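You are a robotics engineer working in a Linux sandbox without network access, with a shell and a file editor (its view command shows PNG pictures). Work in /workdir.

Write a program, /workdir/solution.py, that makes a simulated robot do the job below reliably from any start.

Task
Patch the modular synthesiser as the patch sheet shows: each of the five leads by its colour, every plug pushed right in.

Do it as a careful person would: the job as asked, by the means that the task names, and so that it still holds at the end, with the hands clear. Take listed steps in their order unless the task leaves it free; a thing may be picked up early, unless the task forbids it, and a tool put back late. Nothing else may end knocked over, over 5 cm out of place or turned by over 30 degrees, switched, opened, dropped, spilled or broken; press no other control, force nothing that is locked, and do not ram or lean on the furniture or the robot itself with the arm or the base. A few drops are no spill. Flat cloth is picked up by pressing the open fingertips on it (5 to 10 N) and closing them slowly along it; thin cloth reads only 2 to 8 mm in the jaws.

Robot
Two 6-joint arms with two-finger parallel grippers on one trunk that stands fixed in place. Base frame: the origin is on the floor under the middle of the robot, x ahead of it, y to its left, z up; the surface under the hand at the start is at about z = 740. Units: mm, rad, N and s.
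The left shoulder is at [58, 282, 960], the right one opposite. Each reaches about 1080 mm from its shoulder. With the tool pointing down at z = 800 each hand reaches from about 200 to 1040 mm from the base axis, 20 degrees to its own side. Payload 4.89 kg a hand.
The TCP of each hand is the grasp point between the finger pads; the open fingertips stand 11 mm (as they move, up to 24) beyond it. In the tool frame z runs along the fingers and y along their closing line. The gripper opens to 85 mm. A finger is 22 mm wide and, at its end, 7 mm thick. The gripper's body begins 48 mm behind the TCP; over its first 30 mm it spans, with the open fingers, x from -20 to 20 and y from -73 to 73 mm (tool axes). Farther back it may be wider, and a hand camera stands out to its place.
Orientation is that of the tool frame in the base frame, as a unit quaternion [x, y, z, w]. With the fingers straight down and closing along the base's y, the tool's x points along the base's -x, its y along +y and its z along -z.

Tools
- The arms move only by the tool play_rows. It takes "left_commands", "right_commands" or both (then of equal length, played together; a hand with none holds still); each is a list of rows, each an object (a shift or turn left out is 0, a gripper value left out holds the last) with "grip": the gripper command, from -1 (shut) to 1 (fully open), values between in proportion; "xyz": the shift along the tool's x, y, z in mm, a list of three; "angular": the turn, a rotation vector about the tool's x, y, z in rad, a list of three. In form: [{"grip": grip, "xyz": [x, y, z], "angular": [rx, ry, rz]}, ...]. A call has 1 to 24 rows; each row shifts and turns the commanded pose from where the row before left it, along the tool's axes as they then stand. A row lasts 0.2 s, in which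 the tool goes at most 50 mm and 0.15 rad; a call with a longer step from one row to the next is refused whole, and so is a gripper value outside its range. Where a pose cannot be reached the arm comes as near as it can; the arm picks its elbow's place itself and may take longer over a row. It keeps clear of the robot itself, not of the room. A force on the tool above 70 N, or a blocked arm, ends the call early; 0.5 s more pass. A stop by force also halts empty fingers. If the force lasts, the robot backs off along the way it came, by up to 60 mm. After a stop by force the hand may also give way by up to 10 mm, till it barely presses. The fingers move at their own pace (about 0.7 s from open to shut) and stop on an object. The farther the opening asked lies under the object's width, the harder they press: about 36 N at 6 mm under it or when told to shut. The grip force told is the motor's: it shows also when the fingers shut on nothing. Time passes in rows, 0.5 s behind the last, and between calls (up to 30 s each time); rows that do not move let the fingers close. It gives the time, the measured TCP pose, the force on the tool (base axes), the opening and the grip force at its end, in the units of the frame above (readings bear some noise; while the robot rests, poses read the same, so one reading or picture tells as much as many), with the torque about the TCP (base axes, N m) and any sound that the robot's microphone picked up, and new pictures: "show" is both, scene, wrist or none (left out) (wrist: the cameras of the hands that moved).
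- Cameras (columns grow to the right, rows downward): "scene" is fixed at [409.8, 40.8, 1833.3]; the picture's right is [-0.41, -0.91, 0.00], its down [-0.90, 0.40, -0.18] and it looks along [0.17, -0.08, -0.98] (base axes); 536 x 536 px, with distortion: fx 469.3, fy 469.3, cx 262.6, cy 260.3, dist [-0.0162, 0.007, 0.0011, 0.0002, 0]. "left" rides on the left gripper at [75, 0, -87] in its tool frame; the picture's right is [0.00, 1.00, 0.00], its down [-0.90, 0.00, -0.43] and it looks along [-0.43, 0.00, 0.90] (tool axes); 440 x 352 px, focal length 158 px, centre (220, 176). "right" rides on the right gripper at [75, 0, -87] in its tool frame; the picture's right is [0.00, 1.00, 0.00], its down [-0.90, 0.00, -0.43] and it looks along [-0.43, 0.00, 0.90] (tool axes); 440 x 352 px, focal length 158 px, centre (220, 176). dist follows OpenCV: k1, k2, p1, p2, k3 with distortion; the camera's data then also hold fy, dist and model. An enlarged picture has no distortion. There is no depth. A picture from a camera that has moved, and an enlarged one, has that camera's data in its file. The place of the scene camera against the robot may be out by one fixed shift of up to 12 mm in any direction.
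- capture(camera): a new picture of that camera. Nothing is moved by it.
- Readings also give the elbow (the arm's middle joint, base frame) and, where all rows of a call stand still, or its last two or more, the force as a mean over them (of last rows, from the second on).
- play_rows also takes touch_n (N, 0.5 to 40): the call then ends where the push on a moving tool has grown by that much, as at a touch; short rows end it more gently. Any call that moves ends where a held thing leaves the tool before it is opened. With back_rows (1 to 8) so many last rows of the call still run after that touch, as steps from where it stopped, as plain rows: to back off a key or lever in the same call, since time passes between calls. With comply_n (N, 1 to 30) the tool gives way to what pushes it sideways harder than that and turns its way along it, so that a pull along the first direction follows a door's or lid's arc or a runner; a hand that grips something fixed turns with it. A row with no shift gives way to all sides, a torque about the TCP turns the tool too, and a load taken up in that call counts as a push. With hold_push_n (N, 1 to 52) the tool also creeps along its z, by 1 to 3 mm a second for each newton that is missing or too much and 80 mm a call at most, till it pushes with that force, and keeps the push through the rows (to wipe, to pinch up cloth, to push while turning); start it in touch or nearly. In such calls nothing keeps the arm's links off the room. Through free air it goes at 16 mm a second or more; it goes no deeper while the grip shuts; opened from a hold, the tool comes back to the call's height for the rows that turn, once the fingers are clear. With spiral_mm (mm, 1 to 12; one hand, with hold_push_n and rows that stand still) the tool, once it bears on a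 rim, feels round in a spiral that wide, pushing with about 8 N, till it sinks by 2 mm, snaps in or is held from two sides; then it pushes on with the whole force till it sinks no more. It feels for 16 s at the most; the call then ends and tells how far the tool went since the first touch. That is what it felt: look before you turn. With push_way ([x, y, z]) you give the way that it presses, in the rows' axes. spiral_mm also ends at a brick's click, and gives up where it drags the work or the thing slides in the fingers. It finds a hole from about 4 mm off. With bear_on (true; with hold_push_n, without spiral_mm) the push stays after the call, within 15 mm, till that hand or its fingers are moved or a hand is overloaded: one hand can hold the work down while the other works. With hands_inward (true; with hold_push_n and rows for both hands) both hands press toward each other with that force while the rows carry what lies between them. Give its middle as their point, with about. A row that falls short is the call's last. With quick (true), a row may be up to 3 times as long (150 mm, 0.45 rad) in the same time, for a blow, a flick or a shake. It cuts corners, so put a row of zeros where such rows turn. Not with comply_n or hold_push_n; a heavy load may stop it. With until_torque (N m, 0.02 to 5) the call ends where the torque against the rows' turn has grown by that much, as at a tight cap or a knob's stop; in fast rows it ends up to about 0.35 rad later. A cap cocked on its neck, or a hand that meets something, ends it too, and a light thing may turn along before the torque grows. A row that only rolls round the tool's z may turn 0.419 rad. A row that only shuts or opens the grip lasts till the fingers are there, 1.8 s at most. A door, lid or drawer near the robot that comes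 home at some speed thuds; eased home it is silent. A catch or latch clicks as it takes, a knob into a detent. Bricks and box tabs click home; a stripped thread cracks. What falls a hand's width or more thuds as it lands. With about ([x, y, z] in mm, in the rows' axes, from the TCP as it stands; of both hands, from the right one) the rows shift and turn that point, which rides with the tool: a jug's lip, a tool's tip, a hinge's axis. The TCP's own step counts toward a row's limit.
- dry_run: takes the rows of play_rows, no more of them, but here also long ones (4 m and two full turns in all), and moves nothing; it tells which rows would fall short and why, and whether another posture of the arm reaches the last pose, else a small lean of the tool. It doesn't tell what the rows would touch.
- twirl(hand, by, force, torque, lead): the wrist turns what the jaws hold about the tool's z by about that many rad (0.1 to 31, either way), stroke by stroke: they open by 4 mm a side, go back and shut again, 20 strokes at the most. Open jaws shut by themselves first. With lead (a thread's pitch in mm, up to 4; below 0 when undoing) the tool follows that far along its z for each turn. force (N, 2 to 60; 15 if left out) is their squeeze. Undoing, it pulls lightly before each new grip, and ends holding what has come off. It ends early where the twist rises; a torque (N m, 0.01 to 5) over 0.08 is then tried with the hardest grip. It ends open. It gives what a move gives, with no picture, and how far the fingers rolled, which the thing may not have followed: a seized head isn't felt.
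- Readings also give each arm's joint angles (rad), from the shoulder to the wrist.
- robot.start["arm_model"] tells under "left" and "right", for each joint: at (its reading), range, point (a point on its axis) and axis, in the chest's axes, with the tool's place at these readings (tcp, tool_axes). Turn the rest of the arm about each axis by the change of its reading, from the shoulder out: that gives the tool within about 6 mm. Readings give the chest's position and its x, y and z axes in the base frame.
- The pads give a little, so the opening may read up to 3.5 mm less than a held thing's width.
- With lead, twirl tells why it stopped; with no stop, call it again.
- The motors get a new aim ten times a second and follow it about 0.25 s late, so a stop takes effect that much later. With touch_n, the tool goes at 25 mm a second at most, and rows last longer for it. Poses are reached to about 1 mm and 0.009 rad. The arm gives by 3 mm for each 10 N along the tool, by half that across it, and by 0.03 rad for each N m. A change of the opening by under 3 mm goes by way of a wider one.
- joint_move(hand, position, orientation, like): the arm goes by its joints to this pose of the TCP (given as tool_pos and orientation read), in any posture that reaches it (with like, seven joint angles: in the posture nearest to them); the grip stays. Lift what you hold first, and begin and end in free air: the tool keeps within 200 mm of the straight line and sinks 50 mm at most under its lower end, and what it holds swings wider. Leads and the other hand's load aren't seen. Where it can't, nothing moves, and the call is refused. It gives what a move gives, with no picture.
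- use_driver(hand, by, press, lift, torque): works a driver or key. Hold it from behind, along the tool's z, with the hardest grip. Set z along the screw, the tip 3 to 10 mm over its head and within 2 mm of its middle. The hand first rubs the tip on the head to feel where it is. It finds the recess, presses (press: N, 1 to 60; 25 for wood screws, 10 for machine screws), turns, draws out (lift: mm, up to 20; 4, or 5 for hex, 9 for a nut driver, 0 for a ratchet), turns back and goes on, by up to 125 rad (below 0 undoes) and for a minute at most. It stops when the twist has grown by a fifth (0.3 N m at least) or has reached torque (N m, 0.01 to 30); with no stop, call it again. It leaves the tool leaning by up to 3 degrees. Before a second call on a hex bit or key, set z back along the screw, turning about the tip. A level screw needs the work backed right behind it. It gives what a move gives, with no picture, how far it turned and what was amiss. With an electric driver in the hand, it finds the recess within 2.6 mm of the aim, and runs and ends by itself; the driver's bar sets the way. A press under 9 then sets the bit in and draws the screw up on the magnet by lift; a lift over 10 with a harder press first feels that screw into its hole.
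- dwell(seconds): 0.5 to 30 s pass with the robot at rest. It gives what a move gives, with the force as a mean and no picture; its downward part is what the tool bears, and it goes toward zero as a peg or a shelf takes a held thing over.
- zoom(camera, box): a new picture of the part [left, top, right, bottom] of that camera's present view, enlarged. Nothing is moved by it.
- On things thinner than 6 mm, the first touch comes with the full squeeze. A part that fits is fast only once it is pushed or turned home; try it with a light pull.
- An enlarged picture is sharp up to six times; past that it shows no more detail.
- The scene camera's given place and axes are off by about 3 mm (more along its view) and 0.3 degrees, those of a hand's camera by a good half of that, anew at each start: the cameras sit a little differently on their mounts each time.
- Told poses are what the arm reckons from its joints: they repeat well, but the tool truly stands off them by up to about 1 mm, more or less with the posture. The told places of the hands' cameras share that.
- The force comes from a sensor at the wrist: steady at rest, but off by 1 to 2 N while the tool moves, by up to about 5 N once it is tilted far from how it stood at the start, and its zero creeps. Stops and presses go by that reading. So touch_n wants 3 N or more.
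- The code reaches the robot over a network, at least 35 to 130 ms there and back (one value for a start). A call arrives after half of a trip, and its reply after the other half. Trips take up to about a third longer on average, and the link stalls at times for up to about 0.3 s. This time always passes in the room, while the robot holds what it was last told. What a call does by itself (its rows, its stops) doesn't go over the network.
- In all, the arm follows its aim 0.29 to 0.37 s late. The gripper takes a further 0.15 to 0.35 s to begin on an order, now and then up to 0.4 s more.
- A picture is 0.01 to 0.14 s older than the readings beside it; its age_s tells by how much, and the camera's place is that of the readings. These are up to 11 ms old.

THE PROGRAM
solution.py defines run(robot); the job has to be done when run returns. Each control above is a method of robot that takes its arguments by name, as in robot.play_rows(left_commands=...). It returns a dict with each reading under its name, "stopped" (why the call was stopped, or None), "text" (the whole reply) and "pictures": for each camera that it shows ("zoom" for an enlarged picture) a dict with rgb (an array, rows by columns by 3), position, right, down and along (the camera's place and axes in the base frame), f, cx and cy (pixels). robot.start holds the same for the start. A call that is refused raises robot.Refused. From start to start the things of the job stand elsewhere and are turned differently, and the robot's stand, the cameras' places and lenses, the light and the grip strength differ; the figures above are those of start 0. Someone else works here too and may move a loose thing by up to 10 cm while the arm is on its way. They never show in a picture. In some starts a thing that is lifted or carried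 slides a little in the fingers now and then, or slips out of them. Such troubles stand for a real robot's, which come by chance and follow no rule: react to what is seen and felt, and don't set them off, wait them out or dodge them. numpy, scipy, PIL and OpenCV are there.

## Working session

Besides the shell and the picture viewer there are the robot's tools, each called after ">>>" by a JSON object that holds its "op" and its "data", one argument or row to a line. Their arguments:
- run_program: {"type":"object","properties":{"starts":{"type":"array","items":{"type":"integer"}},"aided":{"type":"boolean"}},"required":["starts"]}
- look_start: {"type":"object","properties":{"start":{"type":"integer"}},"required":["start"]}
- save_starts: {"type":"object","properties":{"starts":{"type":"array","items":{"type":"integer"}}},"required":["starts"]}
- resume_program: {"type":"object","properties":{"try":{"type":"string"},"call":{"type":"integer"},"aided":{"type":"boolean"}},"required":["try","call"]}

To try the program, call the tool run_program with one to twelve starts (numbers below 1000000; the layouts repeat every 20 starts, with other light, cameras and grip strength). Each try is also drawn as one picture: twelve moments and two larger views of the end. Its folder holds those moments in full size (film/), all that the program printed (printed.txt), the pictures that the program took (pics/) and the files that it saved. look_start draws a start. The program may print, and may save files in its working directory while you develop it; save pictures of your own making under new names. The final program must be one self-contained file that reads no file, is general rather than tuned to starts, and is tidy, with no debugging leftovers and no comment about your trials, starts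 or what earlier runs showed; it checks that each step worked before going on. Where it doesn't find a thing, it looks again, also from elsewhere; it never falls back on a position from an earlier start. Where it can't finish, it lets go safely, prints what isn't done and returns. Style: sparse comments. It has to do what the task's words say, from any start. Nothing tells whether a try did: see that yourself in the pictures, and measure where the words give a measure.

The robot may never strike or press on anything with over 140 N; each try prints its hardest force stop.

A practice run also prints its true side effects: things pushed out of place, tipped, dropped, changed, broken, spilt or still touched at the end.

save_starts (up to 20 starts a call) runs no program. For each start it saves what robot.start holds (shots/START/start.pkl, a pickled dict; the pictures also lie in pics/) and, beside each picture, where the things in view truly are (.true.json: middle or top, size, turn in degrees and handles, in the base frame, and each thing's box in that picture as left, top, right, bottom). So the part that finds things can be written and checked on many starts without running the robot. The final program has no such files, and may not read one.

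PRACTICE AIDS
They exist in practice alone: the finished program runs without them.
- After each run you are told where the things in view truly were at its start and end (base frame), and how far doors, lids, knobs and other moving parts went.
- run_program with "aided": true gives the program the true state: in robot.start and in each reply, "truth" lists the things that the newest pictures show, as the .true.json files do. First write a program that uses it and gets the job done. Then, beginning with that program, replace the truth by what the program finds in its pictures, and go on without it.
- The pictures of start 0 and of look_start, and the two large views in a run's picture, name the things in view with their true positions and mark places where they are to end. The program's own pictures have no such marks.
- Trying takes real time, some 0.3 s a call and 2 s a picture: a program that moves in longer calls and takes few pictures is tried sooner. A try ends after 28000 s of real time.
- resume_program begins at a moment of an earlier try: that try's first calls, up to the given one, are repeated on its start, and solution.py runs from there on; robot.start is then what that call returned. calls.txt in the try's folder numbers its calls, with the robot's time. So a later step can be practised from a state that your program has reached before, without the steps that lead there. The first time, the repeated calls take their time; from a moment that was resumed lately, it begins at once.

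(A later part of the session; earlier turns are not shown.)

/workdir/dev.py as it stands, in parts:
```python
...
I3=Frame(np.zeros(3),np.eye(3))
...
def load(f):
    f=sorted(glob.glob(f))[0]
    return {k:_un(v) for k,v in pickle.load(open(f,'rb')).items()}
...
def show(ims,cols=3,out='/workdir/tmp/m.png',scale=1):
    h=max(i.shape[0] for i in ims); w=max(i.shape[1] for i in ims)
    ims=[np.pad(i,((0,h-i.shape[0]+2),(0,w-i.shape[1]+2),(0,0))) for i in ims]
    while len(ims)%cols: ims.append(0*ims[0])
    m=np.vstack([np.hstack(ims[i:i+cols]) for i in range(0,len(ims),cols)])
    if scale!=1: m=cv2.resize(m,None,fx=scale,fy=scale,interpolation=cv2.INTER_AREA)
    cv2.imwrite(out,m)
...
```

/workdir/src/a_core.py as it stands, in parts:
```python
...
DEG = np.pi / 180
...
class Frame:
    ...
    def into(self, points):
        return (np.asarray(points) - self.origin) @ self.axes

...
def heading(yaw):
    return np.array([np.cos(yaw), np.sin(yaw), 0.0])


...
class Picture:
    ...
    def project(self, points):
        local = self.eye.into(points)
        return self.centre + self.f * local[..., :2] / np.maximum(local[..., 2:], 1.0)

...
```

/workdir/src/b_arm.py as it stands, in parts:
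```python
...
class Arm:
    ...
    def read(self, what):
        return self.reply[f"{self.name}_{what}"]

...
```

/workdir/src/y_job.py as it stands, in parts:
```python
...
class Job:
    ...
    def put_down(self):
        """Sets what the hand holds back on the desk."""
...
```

>>> {"op": "run_program", "data": {
  "starts": [1,3,4,5,6,13],
  "aided": true
}}

```text
start 1: the program ran to its end; ended at 458 s after 418 calls; force stops 0; side effects: none; picture: runs/011_start1/film.png
truly, at the start (base frame, mm): yellow patch lead middle [639.0, -124.0, 742.0]; yellow patch plug middle [750.0, -99.0, 745.0], turned 93.0 degrees; yellow patch plug middle [752.0, -137.0, 745.0], turned 93.0 degrees; green patch lead middle [624.0, 490.0, 742.0]; green patch plug middle [734.0, 516.0, 745.0], turned 94.0 degrees; green patch plug middle [737.0, 478.0, 745.0], turned 94.0 degrees; blue patch lead middle [725.0, -237.0, 746.0]; blue patch plug middle [840.0, -262.0, 745.0], turned 67.0 degrees; blue patch plug middle [816.0, -304.0, 745.0], turned 68.0 degrees; red patch lead middle [580.0, 430.0, 742.0]; red patch plug middle [690.0, 401.0, 745.0], turned 65.0 degrees; red patch plug middle [674.0, 366.0, 745.0], turned 65.0 degrees; white patch lead middle [751.0, -208.0, 744.0]; white patch plug middle [842.0, -139.0, 745.0], turned 119.0 degrees; modular synthesiser middle [774.0, 133.0, 812.0], turned -83.0 degrees; blue mixer knob middle [590.0, 612.0, 749.0], turned -147.0 degrees
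truly, at the end (base frame, mm): yellow patch lead middle [596.0, 249.0, 763.0]; yellow patch plug middle [694.0, 292.0, 782.0], turned -83.0 degrees; yellow patch plug middle [702.0, 232.0, 782.0], turned -83.0 degrees; green patch lead middle [596.0, 200.0, 760.0]; green patch plug middle [697.0, 262.0, 782.0], turned 97.0 degrees; green patch plug middle [710.0, 171.0, 782.0], turned 97.0 degrees; blue patch lead middle [613.0, 108.0, 768.0]; blue patch plug middle [723.0, 50.0, 782.0], turned -83.0 degrees; blue patch plug middle [705.0, 201.0, 782.0], turned 97.0 degrees; red patch lead middle [608.0, 107.0, 765.0]; red patch plug middle [715.0, 110.0, 782.0], turned 97.0 degrees; red patch plug middle [713.0, 141.0, 782.0], turned 126.0 degrees; white patch lead middle [615.0, 41.0, 761.0]; white patch plug middle [719.0, 80.0, 782.0], turned 96.0 degrees; white patch plug middle [728.0, 20.0, 782.0], turned 96.0 degrees
Trying again: something lies under the fingers.
Trying again: something lies under the fingers.
Trying again: the white plug is not where it was seen.
Trying again: something lies under the fingers.
All five leads are patched.

start 3: the program ran to its end; ended at 286 s after 245 calls; force stops 0; side effects: floor lamp was pushed out of place; floor lamp is still touched; picture: runs/011_start3/film.png
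truly, at the start (base frame, mm): yellow patch lead middle [615.0, -141.0, 742.0]; yellow patch plug middle [714.0, -133.0, 745.0], turned 109.0 degrees; yellow patch plug middle [727.0, -169.0, 745.0], turned 109.0 degrees; green patch lead middle [520.0, 536.0, 742.0]; green patch plug middle [627.0, 496.0, 745.0], turned 60.0 degrees; green patch plug middle [608.0, 463.0, 745.0], turned 60.0 degrees; blue patch lead middle [539.0, -216.0, 745.0]; blue patch plug middle [645.0, -261.0, 745.0], turned 58.0 degrees; blue patch plug middle [621.0, -292.0, 745.0], turned 56.0 degrees; red patch lead middle [507.0, 407.0, 742.0]; red patch plug middle [611.0, 362.0, 745.0], turned 76.0 degrees; white patch lead middle [554.0, -241.0, 743.0]; white patch plug middle [637.0, -162.0, 746.0], turned 122.0 degrees; white patch plug middle [659.0, -196.0, 745.0], turned 124.0 degrees; modular synthesiser middle [632.0, 129.0, 812.0], turned -80.0 degrees
truly, at the end (base frame, mm): yellow patch lead middle [618.0, -141.0, 748.0]; yellow patch plug middle [720.0, -132.0, 745.0], turned 110.0 degrees; yellow patch plug middle [726.0, -170.0, 745.0], turned 113.0 degrees; green patch lead middle [451.0, 189.0, 761.0]; green patch plug middle [549.0, 253.0, 782.0], turned 100.0 degrees; green patch plug middle [566.0, 164.0, 782.0], turned 100.0 degrees; blue patch lead middle [539.0, -216.0, 745.0]; blue patch plug middle [645.0, -262.0, 745.0], turned 57.0 degrees; blue patch plug middle [621.0, -293.0, 745.0], turned 56.0 degrees; red patch lead middle [470.0, 93.0, 760.0]; red patch plug middle [575.0, 103.0, 782.0], turned 100.0 degrees; red patch plug middle [570.0, 133.0, 782.0], turned 100.0 degrees; white patch lead middle [553.0, -239.0, 743.0]; white patch plug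 middle [627.0, -149.0, 745.0], turned 133.0 degrees; white patch plug middle [659.0, -196.0, 745.0], turned 124.0 degrees; red mixer knob middle [490.0, 665.0, 749.0], turned -156.0 degrees
 the right arm was stopped: stopped in row 3 (right hand): the arm was blocked (forearm on something outside); the commanded pose is now the measured one.
Trying again: the right arm was stopped: stopped in row 3 (right hand): the arm was blocked (forearm on something outside); the commanded pose is now the measured one.
Trying again: the right arm was stopped: stopped in row 1 (right hand): the arm was blocked (forearm on something outside); the commanded pose is now the measured one.
Trying again: the right arm was stopped: stopped in row 3 (right hand): the arm was blocked (forearm on something outside); the commanded pose is now the measured one.
Trying again: the right arm was stopped: stopped in row 2 (right hand): the arm was blocked (forearm on something outside); the commanded pose is now the measured one.
Trying again: the right arm was stopped: stopped in row 3 (right hand): the arm was blocked; the commanded pose is now the measured one.
Trying again: the right arm was stopped: stopped in row 3 (right hand): the arm was blocked (forearm on something outside); the commanded pose is now the measured one.
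Trying again: the right arm was stopped: stopped in row 3 (right hand): the arm was blocked (forearm on something outside); the commanded pose is now the measured one.
Trying again: the right arm was stopped: stopped in row 3 (right hand): the arm was blocked (forearm on something outside); the commanded pose is now the measured one.
Trying again: the right arm was stopped: stopped in row 2 (right hand): the arm was blocked (forearm on something outside); the commanded pose is now the measured one.
Trying again: the right arm was stopped: stopped in row 2 (right hand): the arm was blocked (forearm on something outside); the commanded pose is now the measured one.
Trying again: the right arm was stopped: stopped in row 3 (right hand): the arm was blocked (forearm on something outside); the commanded pose is now the measured one.
Trying again: the right arm was stopped: stopped in row 2 (right hand): the arm was blocked (forearm on something outside); the commanded pose is now the measured one.
Stopped: the right arm was stopped: stopped in row 3 (right hand): the arm was blocked (forearm on something outside); the commanded pose is now the measured one.
Stopped: the right arm was stopped: stopped in row 8 (right hand): the arm was blocked (forearm on something outside); the commanded pose is now the measured one.
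Not patched: yellow, blue, white.

start 4: the program ran to its end; ended at 454 s after 363 calls; force stops 0; side effects: none; picture: runs/011_start4/film.png
truly, at the start (base frame, mm): yellow patch lead middle [610.0, -187.0, 743.0]; yellow patch plug middle [716.0, -151.0, 745.0], turned 100.0 degrees; yellow patch plug middle [723.0, -176.0, 745.0], turned 101.0 degrees; green patch lead middle [668.0, 463.0, 742.0]; blue patch lead middle [571.0, -339.0, 742.0]; blue patch plug middle [683.0, -318.0, 745.0], turned 91.0 degrees; blue patch plug middle [684.0, -356.0, 745.0], turned 91.0 degrees; red patch lead middle [482.0, 348.0, 742.0]; red patch plug middle [595.0, 357.0, 745.0], turned 85.0 degrees; red patch plug middle [592.0, 320.0, 745.0], turned 85.0 degrees; white patch lead middle [640.0, -223.0, 744.0]; white patch plug middle [757.0, -246.0, 745.0], turned 72.0 degrees; white patch plug middle [727.0, -294.0, 745.0], turned 63.0 degrees; modular synthesiser middle [717.0, 83.0, 812.0], turned -79.0 degrees
truly, at the end (base frame, mm): yellow patch lead middle [524.0, 192.0, 764.0]; yellow patch plug middle [638.0, 177.0, 782.0], turned -80.0 degrees; yellow patch plug middle [627.0, 237.0, 782.0], turned -80.0 degrees; green patch lead middle [535.0, 139.0, 760.0]; green patch plug middle [632.0, 206.0, 782.0], turned 101.0 degrees; green patch plug middle [650.0, 117.0, 782.0], turned 101.0 degrees; blue patch lead middle [555.0, 53.0, 763.0]; blue patch plug middle [644.0, 147.0, 782.0], turned 101.0 degrees; blue patch plug middle [672.0, -3.0, 782.0], turned 100.0 degrees; red patch lead middle [553.0, 44.0, 760.0]; red patch plug middle [655.0, 87.0, 782.0], turned 101.0 degrees; red patch plug middle [661.0, 57.0, 782.0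], turned 101.0 degrees; white patch lead middle [564.0, -21.0, 763.0]; white patch plug middle [666.0, 27.0, 782.0], turned 101.0 degrees; white patch plug middle [678.0, -33.0, 782.0], turned 101.0 degrees; red mixer knob middle [540.0, 615.0, 749.0], turned -156.0 degrees
Trying again: something lies under the fingers.
Trying again: something lies under the fingers.
All five leads are patched.

start 5: the program ran to its end; ended at 731 s after 669 calls; force stops 0; side effects: none; picture: runs/011_start5/film.png
truly, at the start (base frame, mm): yellow patch lead middle [643.0, -166.0, 744.0]; yellow patch plug middle [755.0, -146.0, 745.0], turned 90.0 degrees; yellow patch plug middle [755.0, -184.0, 745.0], turned 90.0 degrees; green patch lead middle [762.0, 481.0, 742.0]; green patch plug middle [869.0, 442.0, 745.0], turned 60.0 degrees; green patch plug middle [850.0, 409.0, 745.0], turned 60.0 degrees; blue patch lead middle [746.0, -270.0, 742.0]; blue patch plug middle [845.0, -212.0, 745.0], turned 107.0 degrees; blue patch plug middle [856.0, -248.0, 745.0], turned 107.0 degrees; red patch lead middle [745.0, 279.0, 742.0]; red patch plug middle [833.0, 351.0, 745.0], turned 120.0 degrees; red patch plug middle [852.0, 318.0, 745.0], turned 120.0 degrees; white patch lead middle [589.0, -179.0, 743.0]; white patch plug middle [692.0, -229.0, 745.0], turned 57.0 degrees; white patch plug middle [670.0, -257.0, 745.0], turned 58.0 degrees; modular synthesiser middle [745.0, 72.0, 812.0], turned -91.0 degrees
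truly, at the end (base frame, mm): yellow patch lead middle [377.0, 324.0, 743.0]; yellow patch plug middle [451.0, 236.0, 745.0], turned 33.0 degrees; yellow patch plug middle [470.0, 291.0, 746.0], turned 89.0 degrees; green patch lead middle [591.0, 177.0, 761.0]; green patch plug middle [702.0, 217.0, 782.0], turned 86.0 degrees; green patch plug middle [696.0, 126.0, 782.0], turned 86.0 degrees; blue patch lead middle [594.0, 84.0, 769.0]; blue patch plug middle [689.0, 4.0, 782.0], turned -93.0 degrees; blue patch plug middle [699.0, 156.0, 782.0], turned 87.0 degrees; red patch lead middle [616.0, 28.0, 763.0]; red patch plug middle [694.0, 95.0, 782.0], turned 86.0 degrees; red patch plug middle [693.0, 65.0, 782.0], turned 86.0 degrees; white patch lead middle [580.0, 17.0, 764.0]; white patch plug middle [691.0, 34.0, 782.0], turned 86.0 degrees; white patch plug middle [687.0, -26.0, 782.0], turned 86.0 degrees
Trying again: the grip is lost, the fingers stand at 6.1 mm.
Trying again: something lies under the fingers.
Trying again: the plug did not snap into jack 8.
Trying again: the plug did not snap into jack 1.
Trying again: the plug did not snap into jack 8.
Trying again: the plug did not snap into jack 10.
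Trying again: no lead that can be taken was seen.
Trying again: no lead that can be taken was seen.
Not patched: yellow.

start 6: the program ran to its end; ended at 574 s after 511 calls; force stops 0; side effects: none; picture: runs/011_start6/film.png
truly, at the start (base frame, mm): yellow patch lead middle [609.0, -226.0, 742.0]; yellow patch plug middle [720.0, -205.0, 745.0], turned 94.0 degrees; yellow patch plug middle [723.0, -243.0, 745.0], turned 94.0 degrees; green patch lead middle [443.0, 398.0, 742.0]; green patch plug middle [554.0, 373.0, 745.0], turned 67.0 degrees; green patch plug middle [539.0, 337.0, 745.0], turned 67.0 degrees; blue patch lead middle [573.0, -442.0, 742.0]; blue patch plug middle [672.0, -386.0, 745.0], turned 110.0 degrees; blue patch plug middle [685.0, -422.0, 745.0], turned 110.0 degrees; red patch lead middle [583.0, 297.0, 742.0]; red patch plug middle [698.0, 297.0, 745.0], turned 78.0 degrees; red patch plug middle [690.0, 260.0, 745.0], turned 78.0 degrees; white patch lead middle [432.0, -293.0, 742.0]; white patch plug middle [539.0, -255.0, 745.0], turned 100.0 degrees; white patch plug middle [546.0, -292.0, 745.0], turned 100.0 degrees; modular synthesiser middle [646.0, 24.0, 812.0], turned -87.0 degrees
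truly, at the end (base frame, mm): yellow patch lead middle [473.0, 150.0, 768.0]; yellow patch plug middle [582.0, 128.0, 782.0], turned -87.0 degrees; yellow patch plug middle [578.0, 189.0, 782.0], turned 93.0 degrees; green patch lead middle [482.0, 106.0, 760.0]; green patch plug middle [585.0, 67.0, 782.0], turned 92.0 degrees; green patch plug middle [581.0, 159.0, 782.0], turned 93.0 degrees; blue patch lead middle [481.0, 20.0, 768.0]; blue patch plug middle [583.0, 98.0, 782.0], turned 92.0 degrees; blue patch plug middle [591.0, -54.0, 782.0], turned 92.0 degrees; red patch lead middle [480.0, 12.0, 762.0]; red patch plug middle [587.0, 6.0, 782.0], turned 92.0 degrees; red patch plug middle [586.0, 37.0, 782.0], turned 122.0 degrees; white patch lead middle [485.0, -59.0, 766.0]; white patch plug middle [592.0, -85.0, 782.0], turned -85.0 degrees; white patch plug middle [589.0, -24.0, 782.0], turned 93.0 degrees; red mixer knob middle [490.0, 565.0, 749.0], turned -156.0 degrees
Trying again: the plug did not snap into jack 7.
Trying again: the yellow plug is not where it was seen.
Trying again: the plug did not snap into jack 4.
All five leads are patched.

start 13: the program ran to its end; ended at 476 s after 393 calls; force stops 0; side effects: none; picture: runs/011_start13/film.png
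truly, at the start (base frame, mm): yellow patch lead middle [507.0, -144.0, 742.0]; yellow patch plug middle [621.0, -137.0, 745.0], turned 84.0 degrees; yellow patch plug middle [616.0, -175.0, 745.0], turned 84.0 degrees; green patch lead middle [501.0, 366.0, 742.0]; green patch plug middle [579.0, 449.0, 745.0], turned 127.0 degrees; green patch plug middle [602.0, 418.0, 745.0], turned 127.0 degrees; blue patch lead middle [453.0, -359.0, 742.0]; blue patch plug middle [553.0, -305.0, 745.0], turned 109.0 degrees; blue patch plug middle [566.0, -341.0, 745.0], turned 109.0 degrees; red patch lead middle [655.0, 368.0, 742.0]; red patch plug middle [761.0, 336.0, 745.0], turned 64.0 degrees; white patch lead middle [550.0, -261.0, 742.0]; white patch plug middle [654.0, -215.0, 745.0], turned 105.0 degrees; white patch plug middle [663.0, -251.0, 745.0], turned 105.0 degrees; modular synthesiser middle [640.0, 82.0, 812.0], turned -91.0 degrees
truly, at the end (base frame, mm): yellow patch lead middle [473.0, 214.0, 764.0]; yellow patch plug middle [581.0, 189.0, 782.0], turned -91.0 degrees; yellow patch plug middle [582.0, 250.0, 782.0], turned -91.0 degrees; green patch lead middle [480.0, 172.0, 760.0]; green patch plug middle [580.0, 128.0, 782.0], turned 89.0 degrees; green patch plug middle [582.0, 219.0, 782.0], turned 90.0 degrees; blue patch lead middle [475.0, 84.0, 762.0]; blue patch plug middle [580.0, 158.0, 782.0], turned 90.0 degrees; blue patch plug middle [579.0, 6.0, 782.0], turned 89.0 degrees; red patch lead middle [475.0, 86.0, 771.0]; red patch plug middle [579.0, 67.0, 782.0], turned 89.0 degrees; red patch plug middle [580.0, 98.0, 782.0], turned -91.0 degrees; white patch lead middle [470.0, 11.0, 761.0]; white patch plug middle [580.0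, 37.0, 782.0], turned 89.0 degrees; white patch plug middle [578.0, -24.0, 782.0], turned 89.0 degrees; red mixer knob middle [490.0, 615.0, 749.0], turned -156.0 degrees
Trying again: something lies under the fingers.
All five leads are patched.
```

```bash
cd /workdir
grep -B32 -A12 -m1 'blocked' runs/011_start3/log.txt | grep -v keep | cut -c1-250
```

```text
[139 166s/276] push 18 [ 3.  15.2 41.2]     snap
[140 168s/278]   . l 1 [560.2 132.1 803.5] 9 F [-0.6  0.5  0. ] gap 18.0    
[141 170s/279]   . l 3 [530.8 125.9 864.9] 9 F [-0.2  0.9  0.2] gap 18.0    
[142 172s/281]   . l 11 [ 525.4  445.7 1222.3] 10 F [-0.2  0.3  0.5] gap 85.3    
[155 176s/289]   . l 7 [ 329.2  660.  1120.6] 20 F [ 0.6  0.2 -0.2] gap 85.3    
[156 180s/291]   . r 13 [ 642.7 -206.1 1216.1] 10 F [  2.  -13.3 -23.1] gap 81.7    
[168 180s/298] plug yellow [ 716.  -130.5  745. ] 19 [0.89 0.82 0.78 0.95]
[168 180s/298] plug yellow [ 728.  -166.7  745. ] 19 [0.91 0.81 0.73 0.92]
[168 180s/298]   hold right [ 704. -135.  745.] room 29.5 clear 15 turn 7 True 0
[168 180s/298]   hold right [ 716. -171.  745.] room 29.5 clear 52 turn 11 True 0
[168 180s/298] plug blue [ 644.3 -262.3  745. ] -32 [0.93 0.96 0.86 0.99]
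[168 180s/298] plug blue [ 620.9 -293.3  745. ] -34 [0.93 0.89 0.89 0.98]
[168 180s/298]   hold right [ 634. -256.  745.] room 29.5 clear 96 turn -43 True 0
[168 180s/298]   hold right [ 611. -286.  745.] room 29.5 clear 130 turn -43 True 0
[168 180s/298] plug white [ 659.5 -193.6  745. ] 36 [0.87 0.9  0.75 0.74]
[168 180s/298] plug white [ 637.4 -160.1  745. ] 34 [0.84 0.48 0.7  0.98]
[168 180s/298]   hold right [ 649. -201.  745.] room 29.5 clear 85 turn 34 True 0
[168 180s/298]   hold right [ 627. -167.  745.] room 8.5 clear 54 turn 28 True 0
[168 180s/299] == begin yellow True 5.5 [ 716. -171.  745.] 19
[169 185s/303]   . r 10 [ 714.9 -170.8  837.6] 19 F [-0.1  1.1 -1.4] gap 40.0    
[170 185s/304] close yellow [ 726.9 -169.6  745. ] 18.2 [0.81 0.89 0.8  0.92] [([714.0, -133.0, 745.0], 19.0, 90), ([727.0, -169.0, 745.0], 19.0, 90)]
[171 187s/305]   . r 2 [ 713.1 -173.8  789. ] 18 F [-0.4  0.6 -0.8] gap 17.3    
[172 188s/306]   . r 3 [ 713.6 -173.6  773.4] 18 F [-0.3  1.  -0.6] gap 17.3 {'touch_n': 6}   
[173 190s/307]   . r 8 [ 713.4 -173.8  766.7] 18 F [-0.3  0.8 -0.7] gap 17.3 {'touch_n': 4}  stopped in row 8 (right hand): the force on the tool changed by as much as was asked; the commanded pose now lies on the row's lin 
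[173 190s/307] touch height 0.7
[174 192s/309]   . r 1 [ 713.4 -173.8  766.8] 18 F [-0.2  1.  -0.5] gap 10.1    
[175 192s/309] inhand h0 [(array([-1.2,  1.5, -0.8]), 1, 90)]
[176 193s/312]   . r 3 [ 712.9 -173.7  835.8] 18 F [-0.6  1.  -1.4] gap 10.1    
[177 195s/317]   . r 12 [ 672.5 -181.3 1030.7] 15 F [-0.4  1.6 -1.2] gap 10.1   stopped in row 9 (right hand): the arm was blocked; the commanded pose is now the measured one 
[177 195s/317] !! TROUBLE the right arm was stopped: stopped in row 9 (right hand): the arm was blocked; the commanded pose is now the measured one
[178 197s/323]   . r 8 [ 712.4 -173.3  835.4] 18 F [-0.5  1.1 -1.3] gap 10.1    
[179 201s/331]   . r 14 [ 711.8 -173.4  769.3] 18 F [-0.4  0.9 -0.3] gap 10.1 {'touch_n': 6}   
[180 202s/333]   . r 1 [ 711.6 -173.6  768.2] 18 F [-0.6  1.2 -0.8] gap 18.0    
[181 203s/334]   . r 3 [ 678.4 -184.7  828.5] 18 F [ 0.   0.8 -1.1] gap 18.0    
[182 206s/336]   . r 10 [ 602.3 -135.3 1065.5] 13 F [-0.2  0.1  0.1] gap 85.3   stopped in row 8 (right hand): the arm was blocked (forearm on something outside); the commanded pose is now the measured one 
[182 206s/336] !! TROUBLE the right arm was stopped: stopped in row 8 (right hand): the arm was blocked (forearm on something outside); the commanded pose is now the measured one
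[183 207s/338]   . r 5 [ 598.8 -135.9 1054.5] 12 F [ 0.4 -0.6 -0.2] gap 85.3   stopped in row 2 (right hand): the arm was blocked (forearm on something outside); the commanded pose is now the measured one 
[183 207s/338] !! TROUBLE the right arm was stopped: stopped in row 2 (right hand): the arm was blocked (forearm on something outside); the commanded pose is now the measured one
[184 209s/340]   . r 5 [ 596.4 -138.6 1037. ] 12 F [ 0.1 -0.3 -0.5] gap 85.3   stopped in row 2 (right hand): the arm was blocked (forearm on something outside); the commanded pose is now the measured one 
[184 209s/340] !! TROUBLE the right arm was stopped: stopped in row 2 (right hand): the arm was blocked (forearm on something outside); the commanded pose is now the measured one
[185 210s/341]   . r 5 [ 592.1 -139.2 1027. ] 12 F [ 0.4  0.5 -0.9] gap 85.3   stopped in row 2 (right hand): the arm was blocked (forearm on something outside); the commanded pose is now the measured one 
```

View /workdir/runs/011_start3/film.png

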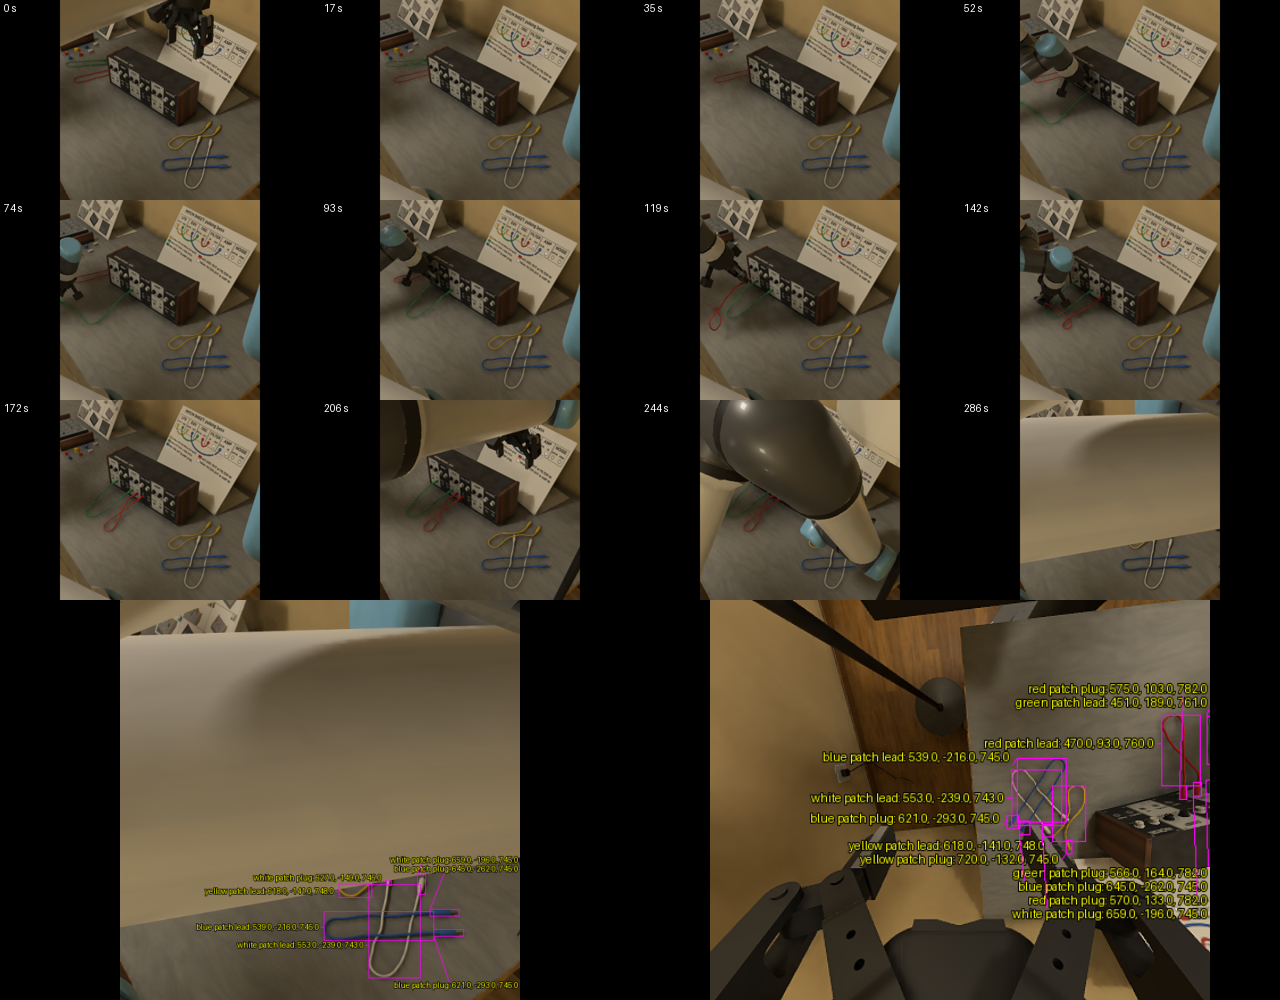

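```bash
cd /workdir && cat > tmp/l1.py <<'E'
exec(open('dev.py').read())
import json
for s in range(20):
    names={}
    for f in glob.glob(f'shots/{s}/pics/*.true.json'):
        t=json.load(open(f)); t=t if isinstance(t,list) else t.get('things',t)
        for x in t:
            if 'patch' not in x['name']: names[x['name']]=(x.get('centre'),x.get('size'),x.get('yaw'))
    st=pickle.load(open(f'shots/{s}/start.pkl','rb')); p=st['pictures']['scene']
    print(s,{k[:12]:v[0] if 'lamp' not in k else v for k,v in names.items() if 'knob' not in k or 'red' in k},np.round(p['position']),np.round(p['along'],1))
ims=[]
for s in range(20):
    st=pickle.load(open(f'shots/{s}/start.pkl','rb')); im=st['pictures']['scene']['rgb']; ims.append(cv2.resize(np.asarray(im)[...,::-1],(250,250),interpolation=cv2.INTER_AREA))
show(ims,5)
E
python3 tmp/l1.py
```

```text
0 {'modular synt': [784.0, 34.0, 812.0]} [ 410.   41. 1833.] [ 0.2 -0.1 -1. ]
1 {'modular synt': [774.0, 133.0, 812.0]} [ 422.  965. 1300.] [ 0.2 -0.8 -0.5]
2 {'modular synt': [732.0, 30.0, 812.0]} [ 362.  655. 1579.] [ 0.3 -0.6 -0.7]
3 {'modular synt': [632.0, 129.0, 812.0]} [ 148. -574. 1439.] [ 0.5  0.6 -0.6]
4 {'modular synt': [717.0, 83.0, 812.0]} [ 219.  -36. 1801.] [ 0.3  0.1 -0.9]
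5 {'modular synt': [745.0, 72.0, 812.0]} [ 395.  -69. 1829.] [ 0.1  0.1 -1. ]
6 {'modular synt': [646.0, 24.0, 812.0]} [ 260.  -78. 1862.] [ 0.2  0.1 -1. ]
7 {'modular synt': [636.0, -15.0, 812.0]} [-309. -992. 1265.] [ 0.7  0.6 -0.3]
8 {'modular synt': [705.0, 23.0, 812.0]} [ 350. -698. 1492.] [ 0.3  0.7 -0.7]
9 {} [ 441.  134. 1865.] [ 0.2 -0.2 -1. ]
10 {'modular synt': [644.0, -18.0, 812.0]} [ 329.    5. 1847.] [ 0.1 -0.  -1. ]
11 {'modular synt': [725.0, 19.0, 812.0]} [  -7.   10. 1487.] [ 0.6  0.1 -0.8]
12 {'modular synt': [724.0, 80.0, 812.0], 'red mixer kn': [540.0, 615.0, 749.0], 'white fader ': [650.0, 562.0, 747.0]} [  -0.    9. 1495.] [ 0.7  0.1 -0.8]
13 {'modular synt': [640.0, 82.0, 812.0]} [ 155. -740. 1204.] [ 0.4  0.8 -0.4]
14 {} [ 433. -745. 1293.] [ 0.2  0.8 -0.5]
15 {'modular synt': [694.0, -30.0, 812.0]} [-182. 1452. 1350.] [ 0.4 -0.9 -0.3]
16 {'red mixer kn': [645.0, 562.0, 749.0], 'modular synt': [794.0, 73.0, 812.0]} [-319. 2526. 1602.] [ 0.3 -0.9 -0.3]
17 {'modular synt': [749.0, -21.0, 812.0]} [ 241. -273. 2167.] [ 0.3  0.2 -0.9]
18 {'modular synt': [744.0, 38.0, 812.0]} [ 273.  -27. 1822.] [ 0.4  0.  -0.9]
19 {'modular synt': [764.0, 74.0, 812.0]} [ 383.  -99. 1826.] [ 0.2  0.1 -1. ]
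```

View /workdir/tmp/m.png

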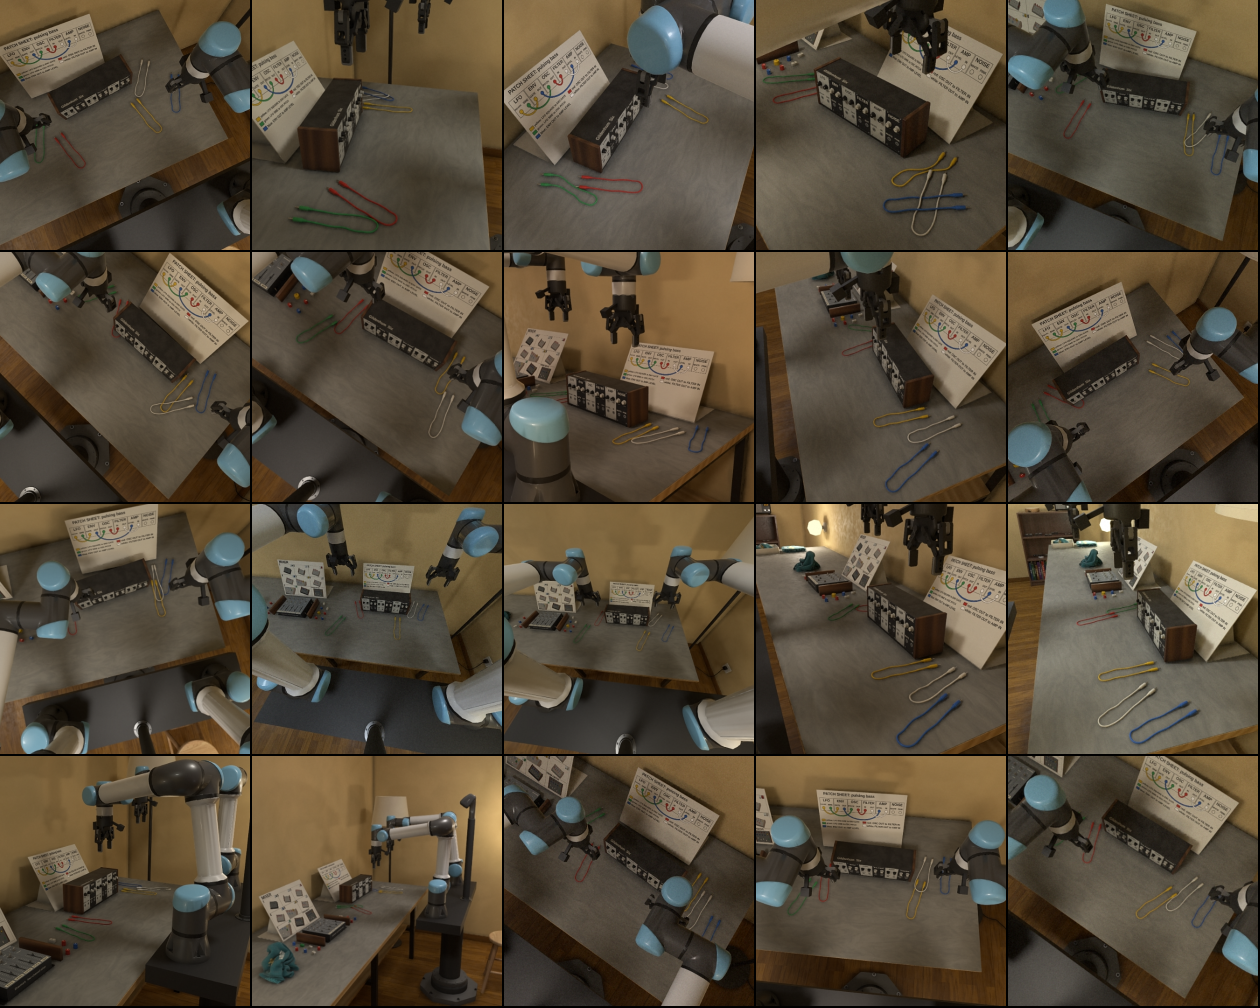

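```bash
cd /workdir && cat > tmp/l2.py <<'E'
exec(open('dev.py').read())
ims=[]
def draw(p,c,k=2,crop=None,flip=False):
    im=cv2.resize(p.rgb.astype(np.uint8),None,fx=k,fy=k,interpolation=cv2.INTER_CUBIC)
    for z,r in ((0,140),(1350,200),(1600,150),(700,10)):
        for a in np.arange(0,360,20)*DEG:
            q=np.r_[c,z]+r*heading(a)
            if p.eye.into(q)[2]>50:
                u,v=p.project(q)*k; cv2.circle(im,(int(u),int(v)),1,(255,0,255),-1)
    if crop: im=im[int(crop[1]*k):int(crop[3]*k),int(crop[0]*k):int(crop[2]*k)]
    return np.ascontiguousarray(im[::-1,::-1,::-1] if flip else im[...,::-1])
def st(s): return pickle.load(open(f'shots/{s}/start.pkl','rb'))
ims.append(draw(Picture(st(16)['pictures']['scene'],I3),(785,-710),2,(200,40,460,300)))
ims.append(draw(Picture(st(3)['pictures']['right'],I3),(685,-660),1.3,flip=True))
ims.append(draw(Picture(st(14)['pictures']['scene'],I3),(785,-660),0.9))
show(ims,3)
for s in range(20): print(s,st(s)['right_tool_pos'],st(s)['left_tool_pos'],st(s)['pictures']['scene']['rgb'].shape)
E
python3 tmp/l2.py
```

```text
0 [553.1, -249.6, 1137.6] [633.1, 277.7, 1082.8] (536, 536, 3)
1 [538.7, -156.5, 1066.7] [617.3, 388.0, 1125.0] (536, 536, 3)
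2 [520.9, -207.7, 1167.9] [530.2, 182.2, 1143.3] (536, 536, 3)
3 [536.4, -164.0, 1137.4] [514.5, 339.9, 1169.5] (536, 536, 3)
4 [510.4, -232.7, 1124.5] [517.3, 216.7, 1161.8] (536, 536, 3)
5 [623.4, -311.1, 1079.0] [650.5, 278.5, 1072.9] (536, 536, 3)
6 [507.6, -238.0, 1107.4] [570.6, 180.5, 1142.3] (536, 536, 3)
7 [494.8, -263.4, 1089.8] [541.3, 146.3, 1138.2] (536, 536, 3)
8 [522.3, -203.3, 1168.3] [535.8, 165.6, 1096.5] (536, 536, 3)
9 [536.3, -162.9, 1124.5] [541.7, 282.3, 1157.1] (536, 536, 3)
10 [488.2, -275.4, 1130.9] [545.8, 127.6, 1070.0] (536, 536, 3)
11 [600.7, -255.8, 1101.9] [566.8, 252.9, 1143.3] (536, 536, 3)
12 [536.9, -160.9, 1086.0] [533.6, 298.5, 1066.7] (536, 536, 3)
13 [503.9, -245.5, 1078.9] [582.1, 199.7, 1108.6] (536, 536, 3)
14 [560.7, -211.1, 1143.7] [491.8, 268.5, 1151.4] (536, 536, 3)
15 [556.0, -347.0, 1151.3] [551.3, 100.7, 1068.2] (536, 536, 3)
16 [606.0, -229.3, 1096.0] [535.0, 297.7, 1070.3] (536, 536, 3)
17 [503.7, -246.0, 1152.9] [545.8, 126.7, 1122.0] (536, 536, 3)
18 [589.8, -261.7, 1078.6] [526.8, 191.5, 1122.3] (536, 536, 3)
19 [602.7, -296.1, 1127.8] [520.8, 207.9, 1096.9] (536, 536, 3)
```

View /workdir/tmp/m.png

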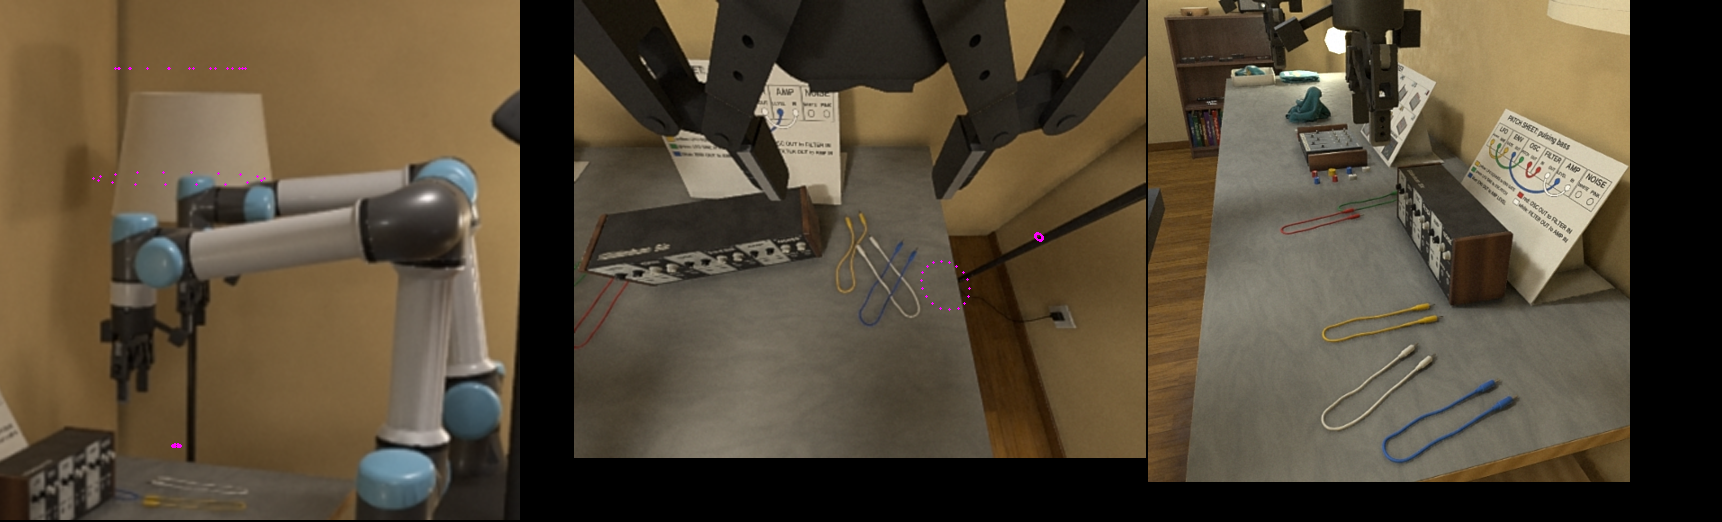

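```bash
cd /workdir
grep -e '==' -e '!!' -e inhand -e touched -e '] push' -e front\  -e fit_panel runs/011_start5/log.txt | sed -e 's/array//g' -e 's/s\/[0-9]*\]/]/' -e 's/  */ /g' | cut -c1-130 | head -150
```

```text
[11 11] fit_panel [-1.52 -0.52 1.67 -0.02] max 0.48 [[0, 1, 2, 3, 4, 5, 6], [5, 6, 7, 8, 9, 10, 11]]
[27 16] == begin green True 8.3 [839. 414. 745.] -29
[34 28] inhand h0 [(([-1.6, 0.7, -1.3]), -1, 90)]
[40 40] front 0.93
[42 42] fit_panel [ 0.17 -0.1 -0.19 -0.22] max 0.18 [[1, 2, 3, 4, 5, 6, 7]]
[43 42] inhand h1 [(([-0.5, 0.1, -1.1]), -1, 90)]
[45 46] touched 4 2.1 
[46 48] push 13 [ 2.1 45.9 41.2] snap
[48 51] == finish green 1
[60 63] inhand h0 [(([-1.5, -0.1, -1.1]), 2, 90)]
[63 68] front 0.94
[65 69] fit_panel [ 0.1 -0.11 0. -0.04] max 0.05 [[0, 1, 2, 3]]
[66 69] inhand h1 [(([-2. , 0.1, -1.3]), 1, 91)]
[68 74] touched 1 2.1 
[69 76] push 13 [ 3.2 138.1 42.1] 
[70 78] push 18 [ 8.7 138.7 42. ] snap
[85 83] == begin red False -4.1 [827. 304. 744.] -151
[90 97] !! TROUBLE the grip is lost, the fingers stand at 6.1 mm
[105 105] == begin red False -4.4 [804. 336. 744.] -150
[129 139] == begin red True 6.5 [397. 211. 745.] 64
[136 150] inhand h0 [(([-1.3, 0. , -1.1]), 0, 90)]
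[142 161] front 0.61
[144 163] fit_panel [ 1.64 5.11 -0.15 -0.8 ] max 0.15 [[3, 5, 6, 7, 8, 9]]
[145 163] inhand h1 [(([-1.7, 0.1, -1.4]), -1, 90)]
[147 168] touched 6 1.5 
[148 169] push 13 [ 2.6 -15.6 42. ] snap
[150 172] == finish red 5
[168 177] == unplug red 6
[182 203] front 0.9
[184 204] fit_panel [ 0.12 -0.15 -0.03 -0.12] max 0.08 [[3, 5, 6, 7, 8, 9]]
[185 204] inhand h1 [(([-3.1, -0.3, -1.2]), 0, 90)]
[187 208] touched 6 0.4 
[188 210] push 13 [ 4.1 -15.4 42.1] snap
[190 213] == finish red 5
[202 224] inhand h0 [(([-3.8, -0.3, -1.3]), 4, 88)]
[205 228] front 0.88
[207 229] fit_panel [ 0.12 -0.07 0.02 -0.03] max 0.05 [[2, 3, 5, 7, 8]]
[208 229] inhand h1 [(([-3.4, 0.4, -1.2]), 4, 87)]
[210 234] touched 5 0.2 
[211 236] push 13 [ 4.5 15.2 41.8] snap
[240 250] == begin blue True 8.5 [ 847. -254. 745.] 18
[247 262] inhand h0 [(([-1.3, 1.4, -1.1]), -1, 90)]
[253 274] front 0.89
[255 276] fit_panel [ 1.24 -0.54 -0.01 0.03] max 0.12 [[0, 2, 3]]
[256 276] inhand h1 [(([-1.4, 0.4, -1.4]), 0, 90)]
[258 280] touched 3 11.0 
[260 286] push 13 [ 1.8 76.3 40.8] snap 
[262 289] == finish blue 8
[272 300] !! TROUBLE something lies under the fingers
[272 300] == finish blue 8
[284 315] inhand h0 [(([-0.9, -1.4, -0.4]), 10, 92)]
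[287 320] front 0.9
[289 322] fit_panel [ 0.14 -0.17 0.04 0.08] max 0.08 [[7, 8, 9, 10, 11]]
[290 322] inhand h1 [(([-2.4, 0.2, -0.5]), 11, 92)]
[292 326] touched 8 2.6 
[293 328] push 13 [ 2.2 -76.1 41.2] snap
[308 334] == begin white True 5.3 [ 661. -253. 745.] -32
[315 345] inhand h0 [(([-6. , 0.5, -0.8]), -1, 90)]
[321 357] front 0.78
[323 358] fit_panel [-0.26 0.25 -0.03 0.02] max 0.05 [[7, 9, 10]]
[324 358] inhand h1 [(([-6.7, 0.2, -0.4]), -1, 89)]
[326 363] touched 7 -1.5 
[327 365] push 13 [ 4.4 -45.6 42.5] 
[328 367] push 18 [ 4.4 -45.6 42.4] 
[331 370] fit_panel [-0.05 0.12 -0.06 0.04] max 0.08 [[7, 9, 10]]
[332 370] inhand h1 [(([-5.8, 0.5, -0.9]), -1, 90)]
[334 374] touched 7 -2.4 
[335 376] push 13 [ 4.4 -45.8 42.3] 
[336 378] push 18 [ 4.5 -45.8 42.2] 
[338 381] !! TROUBLE the plug did not snap into jack 8
[355 392] == begin yellow True 6.8 [ 746. -188. 745.] 26
[362 403] inhand h0 [(([-6. , 0.8, -1. ]), -1, 90)]
[368 416] front 0.88
[370 418] fit_panel [ 0.35 -0.05 0.01 -0. ] max 0.03 [[0, 2]]
[371 418] inhand h1 [(([-7.6, 0.7, -1. ]), 0, 90)]
[373 422] touched 0 -2.1 
[374 424] push 13 [ 4.4 167.8 41.7] 
[375 426] push 18 [ 10. 169.4 41.9] 
[378 429] fit_panel [ 4.37 1.53 0.04 -0.24] max 0.25 [[0, 2]]
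[379 429] inhand h1 [(([-7.1, 0.9, -0.8]), 0, 90)]
[381 434] touched 0 -3.0 
[382 435] push 13 [ 5.2 167.8 41.8] 
[383 437] push 18 [ 9.4 168.4 41.6] 
[385 440] !! TROUBLE the plug did not snap into jack 1
[402 452] == begin white True 4.8 [448. 20. 745.] -5
[409 463] inhand h0 [(([-8.9, 0.2, 0.1]), -2, 83)]
[415 476] front 0.67
[417 477] fit_panel [-1.06 0.92 0.02 -0.67] max 0.43 [[7, 9, 10]]
[418 477] inhand h1 [(([-9.4, 0.1, 0.4]), -2, 83)]
[420 482] touched 7 -1.1 
[421 484] push 13 [ 4.2 -45.9 42.9] 
[422 486] push 18 [ 5.2 -45.8 42.9] 
[425 488] fit_panel [ 0.38 0.05 0. -0.19] max 0.28 [[7, 9, 10]]
[426 488] inhand h1 [(([-9.4, 0.8, -0.2]), -2, 85)]
[428 493] touched 7 -3.6 
[429 495] push 13 [ 4.9 -45.9 42.3] 
[430 496] push 18 [ 5. -46. 42.2] 
[432 499] !! TROUBLE the plug did not snap into jack 8
[449 510] == begin white True 7.0 [468. -6. 745.] -59
[456 522] inhand h0 [(([-2.5, -0.7, -0.7]), -1, 90)]
[462 534] front 0.68
[464 535] fit_panel [ 0.41 0.1 0.04 -0.16] max 0.23 [[7, 9, 10]]
[465 535] inhand h1 [(([-2.8, 0. , -0.9]), 0, 90)]
[467 540] touched 7 0.8 
[468 542] push 13 [ 3.7 -45.7 41.6] snap
[470 546] == finish white 9
[482 558] inhand h0 [(([-0.1, -1.1, 0.5]), -5, 81)]
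[485 563] front 0.79
[487 564] fit_panel [-0.13 -0.24 0.01 -0.07] max 0.1 [[9, 10, 11]]
[488 564] inhand h1 [(([-1.2, 0.3, 0. ]), -5, 81)]
[490 569] touched 9 5.5 
[491 570] push 13 [ -4.9 -106.7 42.9] 
[492 572] push 18 [ -3.2 -106.8 42.4] 
[495 575] fit_panel [ 0.17 0.05 -0.04 -0.01] max 0.09 [[9, 10, 11]]
[496 575] inhand h1 [(([-0.7, 0.8, 0.8]), -3, 84)]
[498 579] touched 9 4.6 
[499 581] push 13 [ -3.4 -106.9 42.3] 
[500 583] push 18 [ -1.5 -106.9 41.7] 
[502 586] !! TROUBLE the plug did not snap into jack 10
[506 595] == finish white 9
[518 609] inhand h0 [(([ 0.8, -0.5, 0.3]), -3, 81)]
[521 614] front 0.86
[523 615] fit_panel [ 0.92 -0.32 0. 0.04] max 0.06 [[9, 10, 11]]
[524 615] inhand h1 [(([0.7, 0.9, 0.4]), -4, 81)]
[526 619] touched 9 12.0 
[528 624] push 13 [ -6.2 -106.8 43.7] 
[529 626] push 18 [ -4.6 -106.4 43.2] 
[532 629] fit_panel [ 0.91 -0.02 -0.01 0.07] max 0.09 [[9, 10, 11]]
[533 629] inhand h1 [(([0.2, 0.1, 0.8]), -3, 83)]
[535 633] touched 9 6.2 
[537 648] push 13 [ 0.7 -106.8 39.4] snap 
[595 685] !! TROUBLE no lead that can be taken was seen
[651 716] !! TROUBLE no lead that can be taken was seen
```

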